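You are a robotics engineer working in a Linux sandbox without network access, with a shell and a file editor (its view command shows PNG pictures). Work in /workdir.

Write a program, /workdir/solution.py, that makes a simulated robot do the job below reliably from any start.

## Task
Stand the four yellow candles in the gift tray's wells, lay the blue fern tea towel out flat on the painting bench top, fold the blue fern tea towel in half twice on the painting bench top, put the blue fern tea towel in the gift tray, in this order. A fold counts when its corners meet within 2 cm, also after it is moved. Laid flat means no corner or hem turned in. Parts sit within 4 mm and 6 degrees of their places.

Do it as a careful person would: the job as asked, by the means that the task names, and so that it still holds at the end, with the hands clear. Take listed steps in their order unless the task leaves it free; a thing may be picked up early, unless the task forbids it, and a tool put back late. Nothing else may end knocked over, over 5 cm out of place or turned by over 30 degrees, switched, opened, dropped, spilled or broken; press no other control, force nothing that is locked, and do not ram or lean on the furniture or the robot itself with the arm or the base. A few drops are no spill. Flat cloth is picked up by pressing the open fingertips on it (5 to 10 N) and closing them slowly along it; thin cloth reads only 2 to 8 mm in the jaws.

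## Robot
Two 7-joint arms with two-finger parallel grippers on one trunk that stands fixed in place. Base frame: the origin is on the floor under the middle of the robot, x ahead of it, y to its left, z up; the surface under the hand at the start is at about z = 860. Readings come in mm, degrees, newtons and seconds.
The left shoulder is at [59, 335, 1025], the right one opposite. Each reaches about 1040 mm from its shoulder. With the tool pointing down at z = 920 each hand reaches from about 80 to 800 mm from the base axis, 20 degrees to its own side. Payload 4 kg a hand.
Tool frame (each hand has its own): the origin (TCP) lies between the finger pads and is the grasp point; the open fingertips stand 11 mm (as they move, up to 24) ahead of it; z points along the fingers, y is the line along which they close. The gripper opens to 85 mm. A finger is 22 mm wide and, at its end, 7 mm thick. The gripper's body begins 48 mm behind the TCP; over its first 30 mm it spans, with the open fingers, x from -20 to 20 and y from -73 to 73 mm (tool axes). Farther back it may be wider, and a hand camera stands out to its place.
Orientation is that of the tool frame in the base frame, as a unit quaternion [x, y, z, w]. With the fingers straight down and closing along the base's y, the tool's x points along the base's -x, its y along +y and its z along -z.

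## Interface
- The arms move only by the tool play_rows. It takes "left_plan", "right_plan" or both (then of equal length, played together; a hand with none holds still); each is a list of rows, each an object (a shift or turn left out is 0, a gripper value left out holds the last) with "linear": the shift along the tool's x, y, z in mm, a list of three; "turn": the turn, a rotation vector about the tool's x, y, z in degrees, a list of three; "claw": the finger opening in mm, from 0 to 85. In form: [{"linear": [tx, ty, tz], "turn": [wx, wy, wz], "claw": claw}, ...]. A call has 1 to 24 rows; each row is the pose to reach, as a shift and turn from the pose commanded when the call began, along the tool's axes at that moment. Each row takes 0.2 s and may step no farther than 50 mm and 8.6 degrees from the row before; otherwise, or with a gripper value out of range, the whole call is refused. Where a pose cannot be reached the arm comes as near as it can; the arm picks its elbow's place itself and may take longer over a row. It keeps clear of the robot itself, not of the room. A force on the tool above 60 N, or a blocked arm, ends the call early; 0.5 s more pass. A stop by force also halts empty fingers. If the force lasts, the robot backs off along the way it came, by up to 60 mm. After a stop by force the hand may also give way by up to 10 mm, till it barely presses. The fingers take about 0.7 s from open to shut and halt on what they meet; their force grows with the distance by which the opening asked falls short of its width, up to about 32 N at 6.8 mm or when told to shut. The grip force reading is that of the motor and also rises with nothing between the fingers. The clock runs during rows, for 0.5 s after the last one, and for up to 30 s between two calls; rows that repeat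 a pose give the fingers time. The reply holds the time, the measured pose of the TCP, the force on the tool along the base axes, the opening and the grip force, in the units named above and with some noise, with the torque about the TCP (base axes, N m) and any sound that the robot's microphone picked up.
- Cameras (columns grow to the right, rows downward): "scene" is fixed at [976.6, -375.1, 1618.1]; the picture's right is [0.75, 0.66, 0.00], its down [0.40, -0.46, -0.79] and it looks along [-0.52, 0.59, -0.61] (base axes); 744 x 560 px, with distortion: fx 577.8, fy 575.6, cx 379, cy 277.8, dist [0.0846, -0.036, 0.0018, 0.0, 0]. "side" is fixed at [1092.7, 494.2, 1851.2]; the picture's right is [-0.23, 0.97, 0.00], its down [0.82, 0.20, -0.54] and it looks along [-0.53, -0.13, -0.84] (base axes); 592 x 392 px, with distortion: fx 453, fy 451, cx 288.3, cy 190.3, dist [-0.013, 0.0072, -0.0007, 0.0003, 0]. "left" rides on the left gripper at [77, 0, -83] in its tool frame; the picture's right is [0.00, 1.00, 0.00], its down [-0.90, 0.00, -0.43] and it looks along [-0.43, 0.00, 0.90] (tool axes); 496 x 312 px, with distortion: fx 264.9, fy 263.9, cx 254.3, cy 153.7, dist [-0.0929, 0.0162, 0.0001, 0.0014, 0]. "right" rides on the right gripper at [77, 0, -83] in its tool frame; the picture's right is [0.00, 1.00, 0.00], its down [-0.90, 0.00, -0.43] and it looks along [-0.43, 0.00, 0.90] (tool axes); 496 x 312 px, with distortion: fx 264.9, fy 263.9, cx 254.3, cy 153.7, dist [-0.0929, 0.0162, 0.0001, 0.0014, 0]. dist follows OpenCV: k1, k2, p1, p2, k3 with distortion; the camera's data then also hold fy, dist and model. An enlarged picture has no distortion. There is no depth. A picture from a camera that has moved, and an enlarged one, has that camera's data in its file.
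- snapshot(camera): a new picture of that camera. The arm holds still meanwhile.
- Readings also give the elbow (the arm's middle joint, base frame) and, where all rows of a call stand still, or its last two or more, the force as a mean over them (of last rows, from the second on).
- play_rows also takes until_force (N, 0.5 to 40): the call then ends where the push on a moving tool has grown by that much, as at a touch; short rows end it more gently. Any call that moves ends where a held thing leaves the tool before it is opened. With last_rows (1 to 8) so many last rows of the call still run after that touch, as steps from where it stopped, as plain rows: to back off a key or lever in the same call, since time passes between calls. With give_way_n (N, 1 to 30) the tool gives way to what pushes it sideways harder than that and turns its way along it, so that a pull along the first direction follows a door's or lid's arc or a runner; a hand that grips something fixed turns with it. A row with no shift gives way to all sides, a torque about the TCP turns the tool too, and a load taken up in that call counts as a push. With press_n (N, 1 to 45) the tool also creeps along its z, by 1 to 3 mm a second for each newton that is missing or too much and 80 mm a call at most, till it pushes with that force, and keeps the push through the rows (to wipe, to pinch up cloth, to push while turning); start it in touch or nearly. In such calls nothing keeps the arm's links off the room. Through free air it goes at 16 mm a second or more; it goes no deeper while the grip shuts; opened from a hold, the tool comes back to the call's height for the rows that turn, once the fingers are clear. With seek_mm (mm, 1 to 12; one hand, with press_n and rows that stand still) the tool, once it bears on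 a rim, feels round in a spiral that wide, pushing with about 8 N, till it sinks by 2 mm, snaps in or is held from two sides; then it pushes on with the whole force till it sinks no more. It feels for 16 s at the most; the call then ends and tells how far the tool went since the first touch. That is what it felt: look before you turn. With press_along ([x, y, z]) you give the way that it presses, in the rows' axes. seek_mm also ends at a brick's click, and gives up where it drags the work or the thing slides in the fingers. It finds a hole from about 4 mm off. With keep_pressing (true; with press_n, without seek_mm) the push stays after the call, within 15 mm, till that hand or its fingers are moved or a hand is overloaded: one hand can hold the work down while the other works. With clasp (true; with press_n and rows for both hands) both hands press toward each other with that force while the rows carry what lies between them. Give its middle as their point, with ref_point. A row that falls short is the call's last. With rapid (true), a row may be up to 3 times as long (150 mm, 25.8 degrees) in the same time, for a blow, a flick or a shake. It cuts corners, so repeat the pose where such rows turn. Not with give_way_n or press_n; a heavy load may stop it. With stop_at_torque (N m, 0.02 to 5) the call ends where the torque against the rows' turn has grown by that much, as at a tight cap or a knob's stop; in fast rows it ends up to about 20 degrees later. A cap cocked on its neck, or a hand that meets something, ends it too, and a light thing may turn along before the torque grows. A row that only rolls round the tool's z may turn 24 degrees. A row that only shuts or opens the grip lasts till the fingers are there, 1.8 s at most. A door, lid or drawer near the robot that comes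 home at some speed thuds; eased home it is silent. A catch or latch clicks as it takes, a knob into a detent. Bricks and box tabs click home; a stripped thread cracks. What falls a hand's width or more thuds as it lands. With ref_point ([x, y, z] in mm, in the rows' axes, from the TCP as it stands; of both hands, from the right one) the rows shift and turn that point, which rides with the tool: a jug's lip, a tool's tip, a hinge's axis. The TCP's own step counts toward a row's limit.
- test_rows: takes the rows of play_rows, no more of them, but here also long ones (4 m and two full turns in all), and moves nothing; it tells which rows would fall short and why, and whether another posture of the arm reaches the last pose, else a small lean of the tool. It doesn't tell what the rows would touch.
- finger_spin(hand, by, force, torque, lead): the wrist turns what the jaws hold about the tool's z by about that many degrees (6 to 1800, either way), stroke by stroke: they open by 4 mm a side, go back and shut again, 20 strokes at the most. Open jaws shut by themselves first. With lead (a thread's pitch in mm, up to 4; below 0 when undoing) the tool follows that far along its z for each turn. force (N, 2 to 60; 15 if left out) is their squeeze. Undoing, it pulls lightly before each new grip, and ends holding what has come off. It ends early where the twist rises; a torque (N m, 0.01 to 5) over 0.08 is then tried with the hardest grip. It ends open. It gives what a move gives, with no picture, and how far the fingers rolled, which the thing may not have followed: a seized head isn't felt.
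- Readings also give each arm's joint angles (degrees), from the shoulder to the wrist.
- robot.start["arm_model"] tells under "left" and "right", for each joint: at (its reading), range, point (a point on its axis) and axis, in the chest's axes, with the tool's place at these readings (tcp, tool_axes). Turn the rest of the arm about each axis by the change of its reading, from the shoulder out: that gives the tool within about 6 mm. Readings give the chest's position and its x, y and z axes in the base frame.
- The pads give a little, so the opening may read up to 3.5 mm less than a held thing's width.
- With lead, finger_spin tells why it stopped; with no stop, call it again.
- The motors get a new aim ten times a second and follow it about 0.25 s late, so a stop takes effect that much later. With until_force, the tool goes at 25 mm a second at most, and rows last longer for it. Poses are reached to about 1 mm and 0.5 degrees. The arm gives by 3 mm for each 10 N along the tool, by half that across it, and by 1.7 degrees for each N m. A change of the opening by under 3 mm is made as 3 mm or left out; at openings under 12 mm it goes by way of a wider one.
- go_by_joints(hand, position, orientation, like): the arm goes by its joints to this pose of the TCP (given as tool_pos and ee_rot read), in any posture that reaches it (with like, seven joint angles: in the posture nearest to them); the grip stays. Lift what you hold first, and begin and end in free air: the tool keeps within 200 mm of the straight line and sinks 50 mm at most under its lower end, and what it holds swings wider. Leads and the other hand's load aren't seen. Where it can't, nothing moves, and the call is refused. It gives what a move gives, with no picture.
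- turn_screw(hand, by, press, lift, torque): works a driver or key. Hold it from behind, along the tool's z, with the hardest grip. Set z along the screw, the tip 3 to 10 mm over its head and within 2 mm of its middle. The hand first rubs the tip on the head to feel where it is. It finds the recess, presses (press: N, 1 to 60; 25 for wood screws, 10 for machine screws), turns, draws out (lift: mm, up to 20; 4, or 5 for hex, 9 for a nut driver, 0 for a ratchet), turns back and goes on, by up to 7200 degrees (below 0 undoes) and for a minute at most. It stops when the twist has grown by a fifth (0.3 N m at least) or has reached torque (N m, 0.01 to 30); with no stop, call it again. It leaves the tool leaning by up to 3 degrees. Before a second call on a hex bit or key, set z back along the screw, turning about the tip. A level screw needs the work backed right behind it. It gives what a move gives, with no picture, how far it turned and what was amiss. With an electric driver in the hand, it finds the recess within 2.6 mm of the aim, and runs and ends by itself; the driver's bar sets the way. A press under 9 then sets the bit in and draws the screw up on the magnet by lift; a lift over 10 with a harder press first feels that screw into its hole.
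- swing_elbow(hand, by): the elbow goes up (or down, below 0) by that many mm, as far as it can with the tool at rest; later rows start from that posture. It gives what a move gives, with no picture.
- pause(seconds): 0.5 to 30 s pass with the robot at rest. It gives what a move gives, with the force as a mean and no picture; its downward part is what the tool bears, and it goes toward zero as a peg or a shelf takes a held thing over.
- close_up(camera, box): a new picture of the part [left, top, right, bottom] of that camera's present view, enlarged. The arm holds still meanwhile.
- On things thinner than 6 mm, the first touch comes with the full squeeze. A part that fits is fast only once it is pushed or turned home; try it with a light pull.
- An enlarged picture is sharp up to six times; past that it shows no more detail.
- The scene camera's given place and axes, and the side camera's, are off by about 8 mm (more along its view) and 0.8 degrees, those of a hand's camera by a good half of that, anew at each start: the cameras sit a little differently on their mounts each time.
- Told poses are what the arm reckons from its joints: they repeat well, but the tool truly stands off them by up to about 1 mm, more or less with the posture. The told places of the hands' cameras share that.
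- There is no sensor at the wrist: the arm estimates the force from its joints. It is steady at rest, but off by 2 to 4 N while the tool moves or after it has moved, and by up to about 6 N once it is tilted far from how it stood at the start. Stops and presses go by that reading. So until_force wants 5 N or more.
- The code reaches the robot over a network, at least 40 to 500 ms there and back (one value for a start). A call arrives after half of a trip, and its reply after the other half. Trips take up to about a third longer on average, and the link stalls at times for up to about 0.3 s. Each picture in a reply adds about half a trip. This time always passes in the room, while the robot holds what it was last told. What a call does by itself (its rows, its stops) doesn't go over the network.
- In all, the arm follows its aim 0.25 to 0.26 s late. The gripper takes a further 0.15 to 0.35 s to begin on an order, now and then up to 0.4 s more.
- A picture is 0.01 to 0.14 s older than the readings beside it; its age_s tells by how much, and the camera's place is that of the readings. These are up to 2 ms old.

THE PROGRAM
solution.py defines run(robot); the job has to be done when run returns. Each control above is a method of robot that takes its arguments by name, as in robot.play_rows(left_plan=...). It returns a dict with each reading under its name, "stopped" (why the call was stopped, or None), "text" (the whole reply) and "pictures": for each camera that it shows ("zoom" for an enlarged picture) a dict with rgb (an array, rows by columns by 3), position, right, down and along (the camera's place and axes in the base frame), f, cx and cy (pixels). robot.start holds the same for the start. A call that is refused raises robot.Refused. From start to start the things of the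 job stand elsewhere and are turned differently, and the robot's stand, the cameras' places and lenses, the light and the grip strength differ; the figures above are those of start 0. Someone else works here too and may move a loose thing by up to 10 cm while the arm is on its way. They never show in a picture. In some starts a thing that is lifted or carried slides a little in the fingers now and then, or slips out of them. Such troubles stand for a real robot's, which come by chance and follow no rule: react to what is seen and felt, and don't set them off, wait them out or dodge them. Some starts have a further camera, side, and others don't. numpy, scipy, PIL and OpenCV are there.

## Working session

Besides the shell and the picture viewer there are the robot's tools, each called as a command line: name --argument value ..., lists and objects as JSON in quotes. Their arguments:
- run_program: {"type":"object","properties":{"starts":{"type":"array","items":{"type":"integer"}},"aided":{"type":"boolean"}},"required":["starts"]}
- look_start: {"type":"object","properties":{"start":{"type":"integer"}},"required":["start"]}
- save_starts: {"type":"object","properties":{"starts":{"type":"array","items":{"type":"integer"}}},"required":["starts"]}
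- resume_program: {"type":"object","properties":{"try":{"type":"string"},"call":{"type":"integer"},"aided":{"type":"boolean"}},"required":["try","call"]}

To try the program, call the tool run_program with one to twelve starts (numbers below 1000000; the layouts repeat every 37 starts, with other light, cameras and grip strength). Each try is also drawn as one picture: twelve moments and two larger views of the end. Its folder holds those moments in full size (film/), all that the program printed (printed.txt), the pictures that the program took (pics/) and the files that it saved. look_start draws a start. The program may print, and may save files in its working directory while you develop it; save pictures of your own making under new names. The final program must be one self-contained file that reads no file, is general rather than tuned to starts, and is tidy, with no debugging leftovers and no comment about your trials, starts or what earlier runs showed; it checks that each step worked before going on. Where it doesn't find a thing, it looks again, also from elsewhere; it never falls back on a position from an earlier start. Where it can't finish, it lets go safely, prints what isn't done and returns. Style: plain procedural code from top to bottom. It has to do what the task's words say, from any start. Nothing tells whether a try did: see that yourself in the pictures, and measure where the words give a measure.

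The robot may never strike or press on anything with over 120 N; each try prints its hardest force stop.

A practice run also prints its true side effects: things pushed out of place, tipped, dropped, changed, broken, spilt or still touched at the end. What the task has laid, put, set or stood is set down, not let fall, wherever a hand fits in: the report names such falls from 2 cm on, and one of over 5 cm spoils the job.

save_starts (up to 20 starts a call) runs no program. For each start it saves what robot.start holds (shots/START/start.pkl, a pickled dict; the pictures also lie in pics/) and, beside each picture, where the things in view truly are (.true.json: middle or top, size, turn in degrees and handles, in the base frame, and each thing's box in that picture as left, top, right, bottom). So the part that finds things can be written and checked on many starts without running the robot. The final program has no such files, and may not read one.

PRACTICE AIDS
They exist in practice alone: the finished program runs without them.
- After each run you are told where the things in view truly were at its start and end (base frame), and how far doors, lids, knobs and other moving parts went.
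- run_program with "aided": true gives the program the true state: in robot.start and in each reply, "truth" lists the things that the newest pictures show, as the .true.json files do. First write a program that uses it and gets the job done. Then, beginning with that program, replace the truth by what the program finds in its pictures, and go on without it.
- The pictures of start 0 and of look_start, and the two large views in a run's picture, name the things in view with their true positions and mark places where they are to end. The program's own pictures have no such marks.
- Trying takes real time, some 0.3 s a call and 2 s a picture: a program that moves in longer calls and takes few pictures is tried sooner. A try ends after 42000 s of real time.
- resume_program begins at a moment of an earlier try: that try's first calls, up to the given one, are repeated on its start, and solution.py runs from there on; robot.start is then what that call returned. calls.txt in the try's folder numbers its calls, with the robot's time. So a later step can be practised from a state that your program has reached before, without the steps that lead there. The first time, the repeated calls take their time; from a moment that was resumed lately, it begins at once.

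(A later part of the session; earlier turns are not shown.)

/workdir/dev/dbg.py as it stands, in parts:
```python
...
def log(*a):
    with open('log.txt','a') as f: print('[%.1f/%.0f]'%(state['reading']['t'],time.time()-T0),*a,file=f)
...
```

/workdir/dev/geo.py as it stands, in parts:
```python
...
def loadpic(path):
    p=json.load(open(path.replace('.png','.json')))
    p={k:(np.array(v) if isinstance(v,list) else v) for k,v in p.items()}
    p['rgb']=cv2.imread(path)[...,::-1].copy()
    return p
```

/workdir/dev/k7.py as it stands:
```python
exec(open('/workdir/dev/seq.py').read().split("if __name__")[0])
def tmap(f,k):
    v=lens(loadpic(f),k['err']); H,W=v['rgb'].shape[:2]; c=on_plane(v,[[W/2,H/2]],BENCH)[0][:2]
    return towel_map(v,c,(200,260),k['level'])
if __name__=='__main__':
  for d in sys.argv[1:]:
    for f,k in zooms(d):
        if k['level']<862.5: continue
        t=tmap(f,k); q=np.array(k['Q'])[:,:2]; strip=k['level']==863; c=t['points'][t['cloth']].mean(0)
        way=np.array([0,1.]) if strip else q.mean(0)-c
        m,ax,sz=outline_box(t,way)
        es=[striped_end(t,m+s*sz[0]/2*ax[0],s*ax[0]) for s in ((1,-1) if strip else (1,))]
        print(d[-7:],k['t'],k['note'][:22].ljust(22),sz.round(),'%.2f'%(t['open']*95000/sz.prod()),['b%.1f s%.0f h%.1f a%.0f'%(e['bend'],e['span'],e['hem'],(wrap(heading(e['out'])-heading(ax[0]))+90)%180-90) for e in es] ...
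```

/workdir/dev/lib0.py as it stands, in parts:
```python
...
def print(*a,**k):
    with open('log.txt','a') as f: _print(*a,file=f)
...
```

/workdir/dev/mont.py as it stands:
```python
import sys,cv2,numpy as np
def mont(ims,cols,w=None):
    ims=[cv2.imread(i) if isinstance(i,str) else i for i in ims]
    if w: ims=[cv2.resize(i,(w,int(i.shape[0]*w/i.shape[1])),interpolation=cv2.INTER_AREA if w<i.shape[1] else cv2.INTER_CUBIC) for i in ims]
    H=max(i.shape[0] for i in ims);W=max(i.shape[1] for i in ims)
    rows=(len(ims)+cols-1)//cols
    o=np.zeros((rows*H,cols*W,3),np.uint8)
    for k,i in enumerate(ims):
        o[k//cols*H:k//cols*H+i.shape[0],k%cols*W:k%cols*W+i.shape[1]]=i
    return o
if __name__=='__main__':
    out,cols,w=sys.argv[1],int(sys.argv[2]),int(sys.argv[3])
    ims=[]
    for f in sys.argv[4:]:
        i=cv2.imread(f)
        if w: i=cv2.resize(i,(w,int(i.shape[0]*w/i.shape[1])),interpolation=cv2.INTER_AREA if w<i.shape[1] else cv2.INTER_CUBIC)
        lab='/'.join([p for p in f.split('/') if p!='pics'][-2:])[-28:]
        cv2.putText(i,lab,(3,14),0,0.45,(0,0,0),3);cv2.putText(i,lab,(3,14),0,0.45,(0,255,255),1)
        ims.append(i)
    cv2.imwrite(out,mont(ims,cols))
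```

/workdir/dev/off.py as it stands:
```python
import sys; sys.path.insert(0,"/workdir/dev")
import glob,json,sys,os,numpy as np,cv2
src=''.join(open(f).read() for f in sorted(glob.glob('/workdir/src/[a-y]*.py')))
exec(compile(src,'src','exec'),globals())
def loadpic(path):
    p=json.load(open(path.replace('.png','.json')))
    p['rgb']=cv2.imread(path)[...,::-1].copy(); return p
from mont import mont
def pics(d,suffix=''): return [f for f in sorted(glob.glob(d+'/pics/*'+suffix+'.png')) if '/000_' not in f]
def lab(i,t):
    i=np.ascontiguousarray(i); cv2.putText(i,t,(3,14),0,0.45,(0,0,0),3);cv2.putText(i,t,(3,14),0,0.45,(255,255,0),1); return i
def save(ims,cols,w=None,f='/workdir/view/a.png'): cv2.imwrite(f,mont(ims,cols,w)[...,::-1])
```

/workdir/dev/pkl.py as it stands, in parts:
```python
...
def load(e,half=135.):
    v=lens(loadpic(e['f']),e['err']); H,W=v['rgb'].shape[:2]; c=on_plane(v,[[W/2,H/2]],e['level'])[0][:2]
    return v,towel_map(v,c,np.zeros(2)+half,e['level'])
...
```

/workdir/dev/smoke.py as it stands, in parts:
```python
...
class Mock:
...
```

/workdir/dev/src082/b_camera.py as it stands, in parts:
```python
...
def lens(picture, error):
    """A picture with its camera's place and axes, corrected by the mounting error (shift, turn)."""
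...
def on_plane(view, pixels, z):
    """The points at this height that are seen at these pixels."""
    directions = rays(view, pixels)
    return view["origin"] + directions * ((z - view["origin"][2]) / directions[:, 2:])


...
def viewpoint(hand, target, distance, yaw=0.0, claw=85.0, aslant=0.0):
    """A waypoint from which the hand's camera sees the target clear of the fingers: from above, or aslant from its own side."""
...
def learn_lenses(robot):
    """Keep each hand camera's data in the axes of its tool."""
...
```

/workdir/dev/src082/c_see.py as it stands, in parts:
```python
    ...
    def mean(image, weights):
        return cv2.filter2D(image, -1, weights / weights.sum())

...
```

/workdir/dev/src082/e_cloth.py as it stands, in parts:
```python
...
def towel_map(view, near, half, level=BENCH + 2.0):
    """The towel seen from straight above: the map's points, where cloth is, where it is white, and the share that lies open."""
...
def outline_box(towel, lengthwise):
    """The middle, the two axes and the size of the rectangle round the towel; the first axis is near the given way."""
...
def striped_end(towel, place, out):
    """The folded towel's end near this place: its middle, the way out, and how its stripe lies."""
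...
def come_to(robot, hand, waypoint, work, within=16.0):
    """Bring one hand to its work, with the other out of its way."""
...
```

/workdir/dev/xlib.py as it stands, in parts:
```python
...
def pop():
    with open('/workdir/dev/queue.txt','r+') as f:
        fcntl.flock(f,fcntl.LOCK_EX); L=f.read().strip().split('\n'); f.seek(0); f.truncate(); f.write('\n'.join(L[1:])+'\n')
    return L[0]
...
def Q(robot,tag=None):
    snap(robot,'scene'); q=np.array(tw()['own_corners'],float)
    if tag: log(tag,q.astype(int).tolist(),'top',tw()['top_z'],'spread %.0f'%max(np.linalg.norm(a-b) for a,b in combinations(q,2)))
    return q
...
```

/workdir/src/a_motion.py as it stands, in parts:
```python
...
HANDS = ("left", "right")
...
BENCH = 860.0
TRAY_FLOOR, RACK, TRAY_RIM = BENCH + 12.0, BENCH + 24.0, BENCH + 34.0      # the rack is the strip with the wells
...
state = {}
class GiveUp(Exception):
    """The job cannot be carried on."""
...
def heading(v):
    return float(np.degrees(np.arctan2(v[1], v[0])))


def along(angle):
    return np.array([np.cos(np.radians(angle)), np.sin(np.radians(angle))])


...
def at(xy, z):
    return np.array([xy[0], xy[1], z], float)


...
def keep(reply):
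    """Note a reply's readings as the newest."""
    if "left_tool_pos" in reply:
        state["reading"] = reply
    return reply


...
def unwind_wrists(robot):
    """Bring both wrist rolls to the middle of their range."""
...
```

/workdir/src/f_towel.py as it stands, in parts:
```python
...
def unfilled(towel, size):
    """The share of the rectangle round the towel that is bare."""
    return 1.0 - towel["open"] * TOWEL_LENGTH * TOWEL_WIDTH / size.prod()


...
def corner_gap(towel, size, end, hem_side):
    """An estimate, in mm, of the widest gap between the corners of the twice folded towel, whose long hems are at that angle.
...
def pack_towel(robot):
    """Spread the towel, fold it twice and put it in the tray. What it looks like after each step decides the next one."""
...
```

```bash
cd /workdir; cat runs/08[7-9]_start112/log.txt; ls runs/087_start112/pics
```

```text
[398.7/6] EXP p3(robot,112,0,inset=9.5)
[398.7/8] strip [[541, -617, 868], [536, -614, 861], [522, -248, 861], [522, -245, 865]] top 876.0 spread 372
[408.4/18] down r z4.7 F1 gap 49.9 gf 0
[415.0/52] shut r z1.7 F10 gap 3.2 gf 14
[415.0/61] pinched [[541, -597, 869], [537, -595, 861], [494, -231, 864], [501, -226, 881]] top 884.0 spread 373
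[418.7/73] lifted r z45.7 F-1 gap 3.2 gf 13
[418.7/81] up [[541, -597, 869], [537, -595, 861], [489, -249, 902], [502, -253, 933]] top 933.0 spread 353
[398.7/9] EXP p3(robot,112,0,pre='stroke')
[398.7/12] strip [[541, -617, 868], [536, -614, 861], [522, -248, 861], [522, -245, 865]] top 876.0 spread 372
[416.4/61] down r z3.4 F0 gap 49.9 gf 0
[419.6/84] shut r z1.7 F10 gap 2.4 gf 36
[419.6/97] pinched [[541, -585, 869], [536, -584, 861], [486, -231, 864], [490, -238, 906]] top 906.0 spread 358
[422.6/114] lifted r z45.2 F-1 gap 2.4 gf 34
[422.6/128] up [[541, -585, 869], [536, -584, 861], [491, -260, 904], [491, -265, 950]] top 950.0 spread 334
[398.7/12] EXP p3(robot,112,0,shift=18.)
[398.7/16] strip [[541, -617, 868], [536, -614, 861], [522, -248, 861], [522, -245, 865]] top 876.0 spread 372
[409.2/36] down r z3.7 F2 gap 49.9 gf 0
[413.6/63] shut r z2.0 F11 gap 2.9 gf 27
[413.6/79] pinched [[542, -564, 869], [537, -563, 861], [503, -231, 877], [488, -229, 907]] top 907.0 spread 341
[417.0/100] lifted r z45.4 F-1 gap 2.9 gf 26
[417.0/114] up [[542, -564, 869], [537, -563, 861], [504, -275, 917], [495, -270, 948]] top 948.0 spread 309
212_zoom.json
212_zoom.png
213_left.json
213_left.png
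214_right.json
214_right.png
215_scene.json
215_scene.png
216_scene.json
216_scene.png
218_right.json
218_right.png
219_zoom.json
219_zoom.png
223_zoom.json
223_zoom.png
224_scene.json
224_scene.png
226_zoom.json
226_zoom.png
227_scene.json
227_scene.png
```

```bash
cd /workdir && python3 - <<'EOF'
from PIL import Image
import glob
rows=[]
for r in ('087','088','089','083'):
    rows.append(sorted(glob.glob('runs/%s_start112/pics/*_zoom.png'%r))[1:])
W,H=500,330
im=Image.new('RGB',(W*3,H*4))
for i,row in enumerate(rows):
    for j,f in enumerate(row[:3]):
        a=Image.open(f).convert('RGB'); a.thumbnail((W,H)); im.paste(a,(j*W,i*H))
im.save('view/a.png')
EOF
```

```text
(no output)
```

View /workdir/view/a.png

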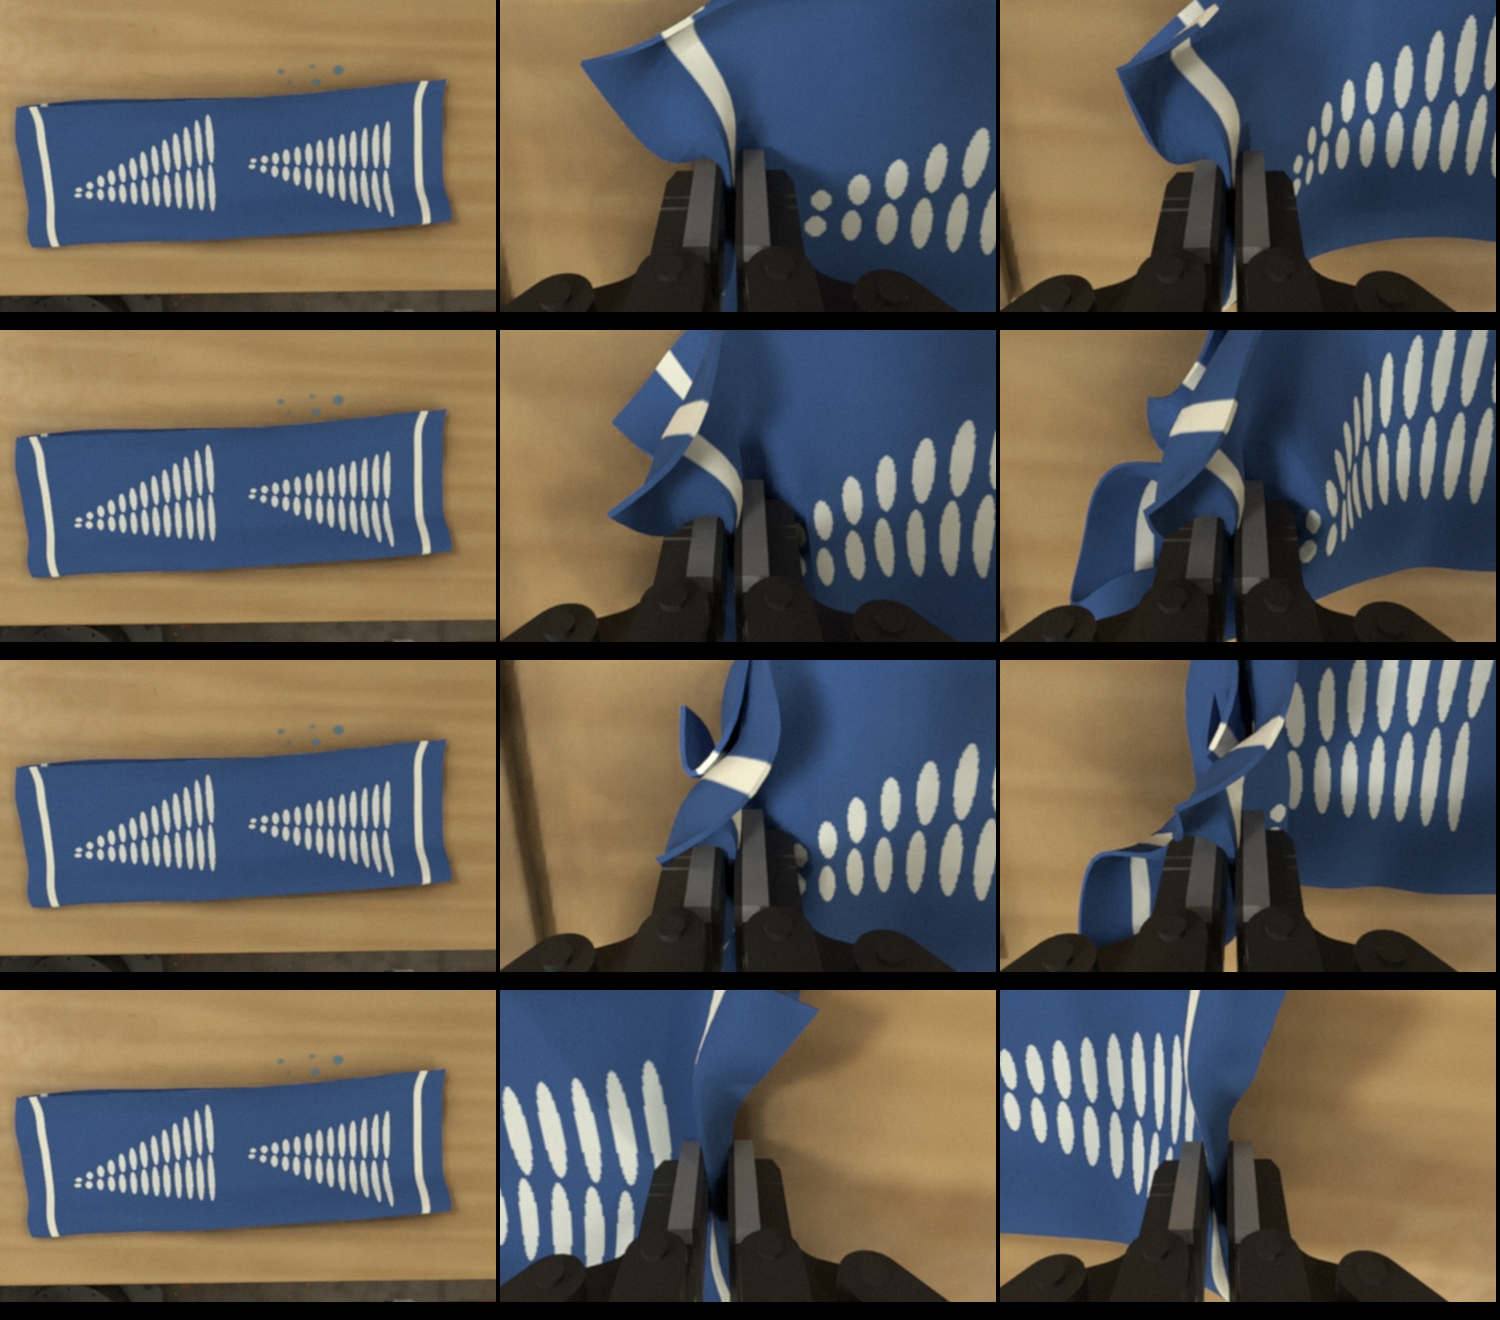

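```bash
cd /workdir && cat dev/smoke.py | head -60; cat src/[a-y]*.py > solution.py; python3 -m pyflakes solution.py 2>&1 | head; awk 'length>140' solution.py | wc -l; grep -n "leeway" solution.py
```

```text
# replays recorded towel maps through pack_towel with a perfect arm, to catch slips in the code
exec(open('/workdir/dev/k7.py').read().split("if __name__=='__main__':\n  for d")[0])
import pickle
class Done(Exception): pass
class Mock:
    class Refused(Exception): pass
    def __init__(s,start,pic): s.start=start; s.r={k:v for k,v in start.items() if k!='pictures'}; s.r['stopped']=None; s.pic=pic; s.rows=0; s.minz=1e9
    def play_rows(s,**k):
        s.r=dict(s.r); s.r['t']+=1
        for h in HANDS:
            P=k.get(h+'_plan')
            if not P: continue
            assert 1<=len(P)<=24; json.dumps(P); s.rows+=len(P)
            p0=np.array(s.r[h+'_tool_pos']); R0=Rotation.from_quat(s.r[h+'_ee_rot']); lp,lr=np.zeros(3),Rotation.identity()
            for row in P:
                p=np.array(row.get('linear',[0,0,0.])); r=Rotation.from_rotvec(np.radians(row.get('turn',[0,0,0.]))); d=(lr.inv()*r).as_rotvec()
                if np.linalg.norm(p-lp)>50 or np.degrees(np.linalg.norm(d))>(24 if np.abs(d[:2]).max()<1e-3 else 8.6): print('  REFUSED'); raise s.Refused('step')
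                lp,lr=p,r
                if 'claw' in row: s.r[h+'_finger_gap']=max(row['claw'],5.)
            s.r[h+'_tool_pos']=(p0+R0.apply(lp)).tolist(); s.r[h+'_ee_rot']=(R0*lr).as_quat().tolist()
        return s.r
    def snapshot(s,camera): return dict(s.r,pictures={camera:s.pic})
    def go_by_joints(s,**k): json.dumps(k); return s.r
    def pause(s,**k): return s.r
for d in sys.argv[1:]:
    n=d.split('start')[-1]; st=pickle.load(open('/workdir/shots/%d/start.pkl'%(int(n)%37),'rb'))
    L=open(d+'/log.txt').read(); pl=np.array(ast.literal_eval(re.search(r'room (\[.*\])',L).group(1)))
    T=json.load(open(glob.glob('/workdir/shots/%d/**/*scene.true.json'%(int(n)%37),recursive=True)[0])); T=T if isinstance(T,list) else T.get('things',T)
    X,Y,_=[t for t in T if 'bench top' in t['name'] and 'top' in t][0]['top']
    rb=Mock(st,st['pictures']['left']); state.clear(); keep(st); learn_lenses(rb); unwind_wrists(rb)
    apart=np.clip(Y+27,355,627)
    state.update({'edge':pl[0]-160,'place':pl,'tried':[],'tray side':np.array([0,1.,0]),'room':{1.:min(apart-200,330),-1.:-280.},'towel hand':'right','tray hand':'left' if Y>0 else 'right',
      'finger row':{h:190 for h in HANDS},'wells':np.array([[X-295+k*58.5,Y+27,RACK] for k in (-1.5,-.5,.5,1.5)]),'towel':np.array([[X-300,Y-600,870.]])})
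    Z=zooms(d)
    def look_at_towel(robot,hand,near,distance=470.,level=BENCH+2):
        if not Z: raise Done
        come_to(robot,hand,viewpoint(hand,at(near,level),distance),near,150.)
        f,k=Z.pop(0); t=tmap(f,k); t['middle']=t['points'][t['cloth']].mean(0); return t
    check_unmoved=lambda *a:None; tray_moved=lambda *a:False
    look_at_tray=lambda *a,**k:(None,np.zeros(4,bool))
    try: pack_towel(rb); print(n,'end',rb.rows)
    except Done: print(n,'ran out',rb.rows)
    except GiveUp as e: print(n,e)
python3.13: No module named pyflakes
0
1715:def leeway(folds):
1727:                packet, folds = fold_strip(robot, *fold_lengthwise(robot, *flat), 1.0 + 0.23 * min(leeway(folds), 2.5)), folds + 1
1741:            neat = gap < (45.0 if stage == "at the edge" else 16.0) + leeway(folds)
1744:                raised = np.hypot(gap, height) > 20.5 + leeway(folds)
```

```bash
cd /workdir && cat dev/z5.py | head -40; head -30 dev/k7.py
```

```text
exec(open('/workdir/dev/seq.py').read().split("if __name__")[0])
import pickle
# all first packet looks of 073/074/081 -> maps
out=[]
for d in sorted(glob.glob('runs/073_*')+glob.glob('runs/074_*')+glob.glob('runs/081_*')):
    fs=sorted(glob.glob(d+'/pics/*_zoom.png'),key=lambda f:int(f.split('/')[-1].split('_')[0])); prev=None; scale=1.; n=0
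    for f in fs:
        v=lens(loadpic(f),np.zeros(6)); H,W=v['rgb'].shape[:2]
        if blue(v).mean()<0.05 or v['axes'][2,2]>-0.8: continue
        c=on_plane(v,[[W/2,H/2]],BENCH)[0]; m=towel_map(v,c[:2],(200,280)); mid,ax,size=outline_box(m,along(90.))
        if m['open']>.95: scale=np.sqrt(m['open'])
        kind='S' if 0.45<m['open']<.58 and size[0]>345 and size[1]<150 else 'P' if m['open']<.33 and min(size)<160 and max(size)<225 else 'x'
        if kind=='S': strip=f
        n=n+1 if kind=='P' else 0
        if kind=='P': out.append(dict(d=d,f=f,n=n,first=prev=='S',scale=scale,strip=strip))
        prev=kind
pickle.dump(out,open('/workdir/dev/p2.pkl','wb')); print(len(out),sum(o['first'] for o in out))
exec(open('/workdir/dev/seq.py').read().split("if __name__")[0])
def tmap(f,k):
    v=lens(loadpic(f),k['err']); H,W=v['rgb'].shape[:2]; c=on_plane(v,[[W/2,H/2]],BENCH)[0][:2]
    return towel_map(v,c,(200,260),k['level'])
if __name__=='__main__':
  for d in sys.argv[1:]:
    for f,k in zooms(d):
        if k['level']<862.5: continue
        t=tmap(f,k); q=np.array(k['Q'])[:,:2]; strip=k['level']==863; c=t['points'][t['cloth']].mean(0)
        way=np.array([0,1.]) if strip else q.mean(0)-c
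        m,ax,sz=outline_box(t,way)
        es=[striped_end(t,m+s*sz[0]/2*ax[0],s*ax[0]) for s in ((1,-1) if strip else (1,))]
        print(d[-7:],k['t'],k['note'][:22].ljust(22),sz.round(),'%.2f'%(t['open']*95000/sz.prod()),['b%.1f s%.0f h%.1f a%.0f'%(e['bend'],e['span'],e['hem'],(wrap(heading(e['out'])-heading(ax[0]))+90)%180-90) for e in es])
```

```bash
cd /workdir && cat > dev/smoke4.py <<'EOF'
exec(open('/workdir/dev/smoke.py').read().split("for d in sys.argv")[0])
P=[o for o in pickle.load(open('/workdir/dev/p2.pkl','rb')) if '073_start226' in o['d'] or '073_start222' in o['d']]
import itertools
def mp(f,level):
    v=lens(loadpic(f),np.zeros(6)); c=on_plane(v,[[v['rgb'].shape[1]/2,v['rgb'].shape[0]/2]],BENCH)[0][:2]; t=towel_map(v,c,(200,260),level); t['middle']=t['points'][t['cloth']].mean(0); return t
for n,thin in ((222,0),(226,0),(222,1),(222,2)):
    d='runs/073_start%d'%n; Q=[o for o in P if o['d']==d]; k=max(i for i,o in enumerate(Q) if o['first']); Q=Q[k:]
    st=pickle.load(open('/workdir/shots/%d/start.pkl'%(n%37),'rb'))
    L=open(d+'/log.txt').read(); pl=np.array(ast.literal_eval(re.search(r'room (\[.*\])',L).group(1)))
    T=json.load(open(glob.glob('/workdir/shots/%d/**/*scene.true.json'%(n%37),recursive=True)[0])); T=T if isinstance(T,list) else T.get('things',T)
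    X,Y,_=[t for t in T if 'bench top' in t['name'] and 'top' in t][0]['top']
    rb=Mock(st,st['pictures']['left']); state.clear(); keep(st); learn_lenses(rb); unwind_wrists(rb)
    apart=np.clip(Y+27,355,627)
    state.update({'edge':pl[0]-160,'place':pl,'tried':[],'tray side':np.array([0,1.,0]),'room':{1.:min(apart-200,330),-1.:-280.},'towel hand':'right','tray hand':'left' if Y>0 else 'right',
      'finger row':{h:190 for h in HANDS},'wells':np.array([[X-295+k*58.5,Y+27,RACK] for k in (-1.5,-.5,.5,1.5)]),'towel':np.array([[X-300,Y-600,870.]])})
    Z=[Q[0]['strip']]*(1+(thin>0))+[o['f'] for o in Q]
    def look_at_towel(robot,hand,near,distance=470.,level=BENCH+2):
        if not Z: raise Done
        come_to(robot,hand,viewpoint(hand,at(near,level),distance),near,150.)
        return mp(Z.pop(0),level)
    calls=[0]
    def lay_flat(robot,s):
        calls[0]+=1
        if calls[0]>1: raise GiveUp('respread')
        c=lambda x,y:{'place':pl+[x,y]}
        return None,[c(-110,190),c(-110,-190)],[c(140,190),c(140,-190)]
    check_unmoved=lambda *a:None; tray_moved=lambda *a:False; corner_height=lambda *a:8.; corner_near=lambda r,h,p:p+[-8.,0]
    lift=lambda *a:None
    if '_rd' not in globals(): _rd=reading
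    cnt=[0]
    def reading(h,name):
        import inspect
        if thin and name=='finger_gap' and inspect.stack()[1].function=='fold_across':
            cnt[0]+=1
            if cnt[0]>=thin: return 2.8
        return _rd(h,name)
    try: pack_towel(rb); print(n,'end',rb.rows)
    except Done: print(n,'ran out',rb.rows)
    except GiveUp as e: print(n,e)
EOF
python3 dev/smoke4.py
```

```text
The towel is folded; its corners seem 11 mm apart and 8 mm high.
Folding again: the towel is in the tray, with its corners about 19 mm apart.
222 respread
The towel is folded; its corners seem 12 mm apart and 8 mm high.
The towel is in the tray; its corners seem 11 mm apart.
226 end 610
Beginning the second fold again: the pleat does not hold both layers
Spreading the towel again: its first fold is not true (0.57).
222 respread
Beginning the second fold again: the pleat does not hold both layers
Spreading the towel again: its first fold is not true (0.57).
222 respread
```

```bash
cd /workdir && cat dev/z6.py; grep -E "corner_gap|mounting_error|rescaled" runs/073_start222/log.txt | cut -c1-160; grep "SEE" runs/073_start222/log.txt | tail -1
```

```text
exec(open('/workdir/dev/off.py').read())
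import pickle
P=pickle.load(open('/workdir/dev/p2.pkl','rb')); rows=[]
def get(p,level=BENCH+5.):
    err=np.zeros(6); err[2]=470*(1-1/p['scale'])
    v=lens(loadpic(p['f']),err); H,W=v['rgb'].shape[:2]; c=on_plane(v,[[W/2,H/2]],level)[0]
    m=towel_map(v,c[:2],(150,150),level); mid,ax,size=outline_box(m,along(-90.))
    return v,m,mid,ax,size
if __name__=='__main__':
  for i,p in enumerate(P):
    if not p['first']: continue
    v,m,mid,ax,size=get(p); end=striped_end(m,mid+size[0]/2*ax[0],ax[0])
    axes=np.array([end['out'],along(heading(end['out'])+90.)])
    white,cloth=((m['points'][m[k]]-end['place'])@axes.T for k in ('white','cloth'))
    fern=white[(white[:,0]<-42)&(np.abs(white[:,1])<56)]; hems=cloth[cloth[:,0]>-30,1]
    went=i+1<len(P) and P[i+1]['n']==2 and P[i+1]['d']==p['d']
    g=corner_gap(m,size,end,90.)
    s='%s %s gate %4.1f fern u%4.0f v%+5.1f size %.0f %.0f hem %.0f bend %.1f span %.0f unf %.3f'%(p['d'][5:8]+p['d'][-3:],p['f'].split('/')[-1][:4],g,-fern[:,0].mean(),np.percentile(hems,99.5)-fern[:,1].mean()-64,*size,end['hem'],end['bend'],end['span'],unfilled(m,size))
    print(s)
    G=grid(mid,(85,115),BENCH+5,.7); rows.append(lab(sample(v,v['rgb'],G)[::-1,::-1],p['d'][-3:]+' '+p['f'].split('/')[-1][:4]+' %.1f'%g))
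  save(rows,6)
[29.9/60] mounting_error -> [-3.7, 0.2, -8.6, -0.4, 1.0, 0.0]
[46.0/98] mounting_error -> [0.7, -0.5, 3.9, -0.2, 0.2, -0.2]
[358.3/889] rescaled -> False
[442.5/1202] corner_gap -> 14.04
[474.3/1275] corner_gap -> 10.01
[522.5/1419] corner_gap -> 14.99
[522.5/1419] SEE area 0.261 left [0.7, -0.5, 3.9, -0.2, 0.2, -0.2] level 878.0
```

```bash
cd /workdir && cat > /tmp/t.py <<'EOF'
exec(open('/workdir/dev/off.py').read())
import pickle,re,ast
P=pickle.load(open('/workdir/dev/p2.pkl','rb'))
for d in sorted({p['d'] for p in P if '073' in p['d']}):
    p=[o for o in P if o['d']==d][-1]
    L=open(d+'/log.txt').read().split('\n'); see=[l for l in L if 'SEE' in l][-1]; old=[l for l in L if 'corner_gap' in l][-1]
    err=np.array(ast.literal_eval(re.search(r'(left|right) (\[.*\])',see).group(2)))
    v=lens(loadpic(p['f']),err); H,W=v['rgb'].shape[:2]; c=on_plane(v,[[W/2,H/2]],878.)[0]
    m=towel_map(v,c[:2],(150,150),878.); mid,ax,size=outline_box(m,along(180.)); end=striped_end(m,mid+size[0]/2*ax[0],ax[0])
    axes=np.array([end['out'],along(heading(end['out'])+90.)])
    white,cloth=((m['points'][m[k]]-end['place'])@axes.T for k in ('white','cloth'))
    fern=white[(white[:,0]<-42)&(np.abs(white[:,1])<56)]; hems=cloth[cloth[:,0]>-30,1]
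    print(d[-3:],'old',old.split()[-1],'new %.1f'%corner_gap(m,size,end,90.),'fern %.0f %.1f'%(fern[:,0].mean(),np.percentile(hems,99.5)-fern[:,1].mean()),size.round(),'hem %.1f bend %.1f span %.0f unf %.3f'%(end['hem'],end['bend'],end['span'],unfilled(m,size)))
EOF
python3 /tmp/t.py
```

```text
222 old 14.99 new 15.4 fern -135 65.4 [193. 133.] hem 26.6 bend 4.2 span 130 unf 0.032
223 old 11.42 new 10.3 fern -94 70.0 [189. 131.] hem 23.8 bend 4.2 span 129 unf 0.030
225 old 11.91 new 12.2 fern -133 62.3 [190. 133.] hem 25.0 bend 4.0 span 126 unf 0.040
226 old 12.67 new 11.9 fern -128 65.8 [190. 133.] hem 20.8 bend 4.6 span 128 unf 0.028
227 old 12.98 new 11.9 fern -133 65.6 [190. 133.] hem 25.0 bend 3.8 span 128 unf 0.029
229 old 15.38 new 14.5 fern -129 69.5 [191. 134.] hem 21.6 bend 5.2 span 129 unf 0.044
231 old 11.27 new 11.2 fern -129 63.8 [189. 134.] hem 21.3 bend 3.7 span 129 unf 0.028
232 old 10.80 new 11.4 fern -132 65.5 [188. 133.] hem 24.4 bend 4.0 span 130 unf 0.023
234 old 11.46 new 11.7 fern -129 65.0 [191. 133.] hem 21.5 bend 4.0 span 129 unf 0.029
236 old 11.47 new 11.9 fern -129 62.8 [190. 133.] hem 22.0 bend 4.7 span 130 unf 0.019
248 old 13.27 new 13.5 fern -134 63.9 [192. 133.] hem 25.6 bend 4.1 span 131 unf 0.028
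255 old 10.19 new 10.2 fern -130 63.8 [189. 132.] hem 22.6 bend 3.9 span 126 unf 0.032
```

```bash
cd /workdir && cat src/[a-y]*.py > solution.py && python3 -c "import solution" && cp solution.py dev/final090.py && cp -r src dev/src090
```

```text
(no output)
```

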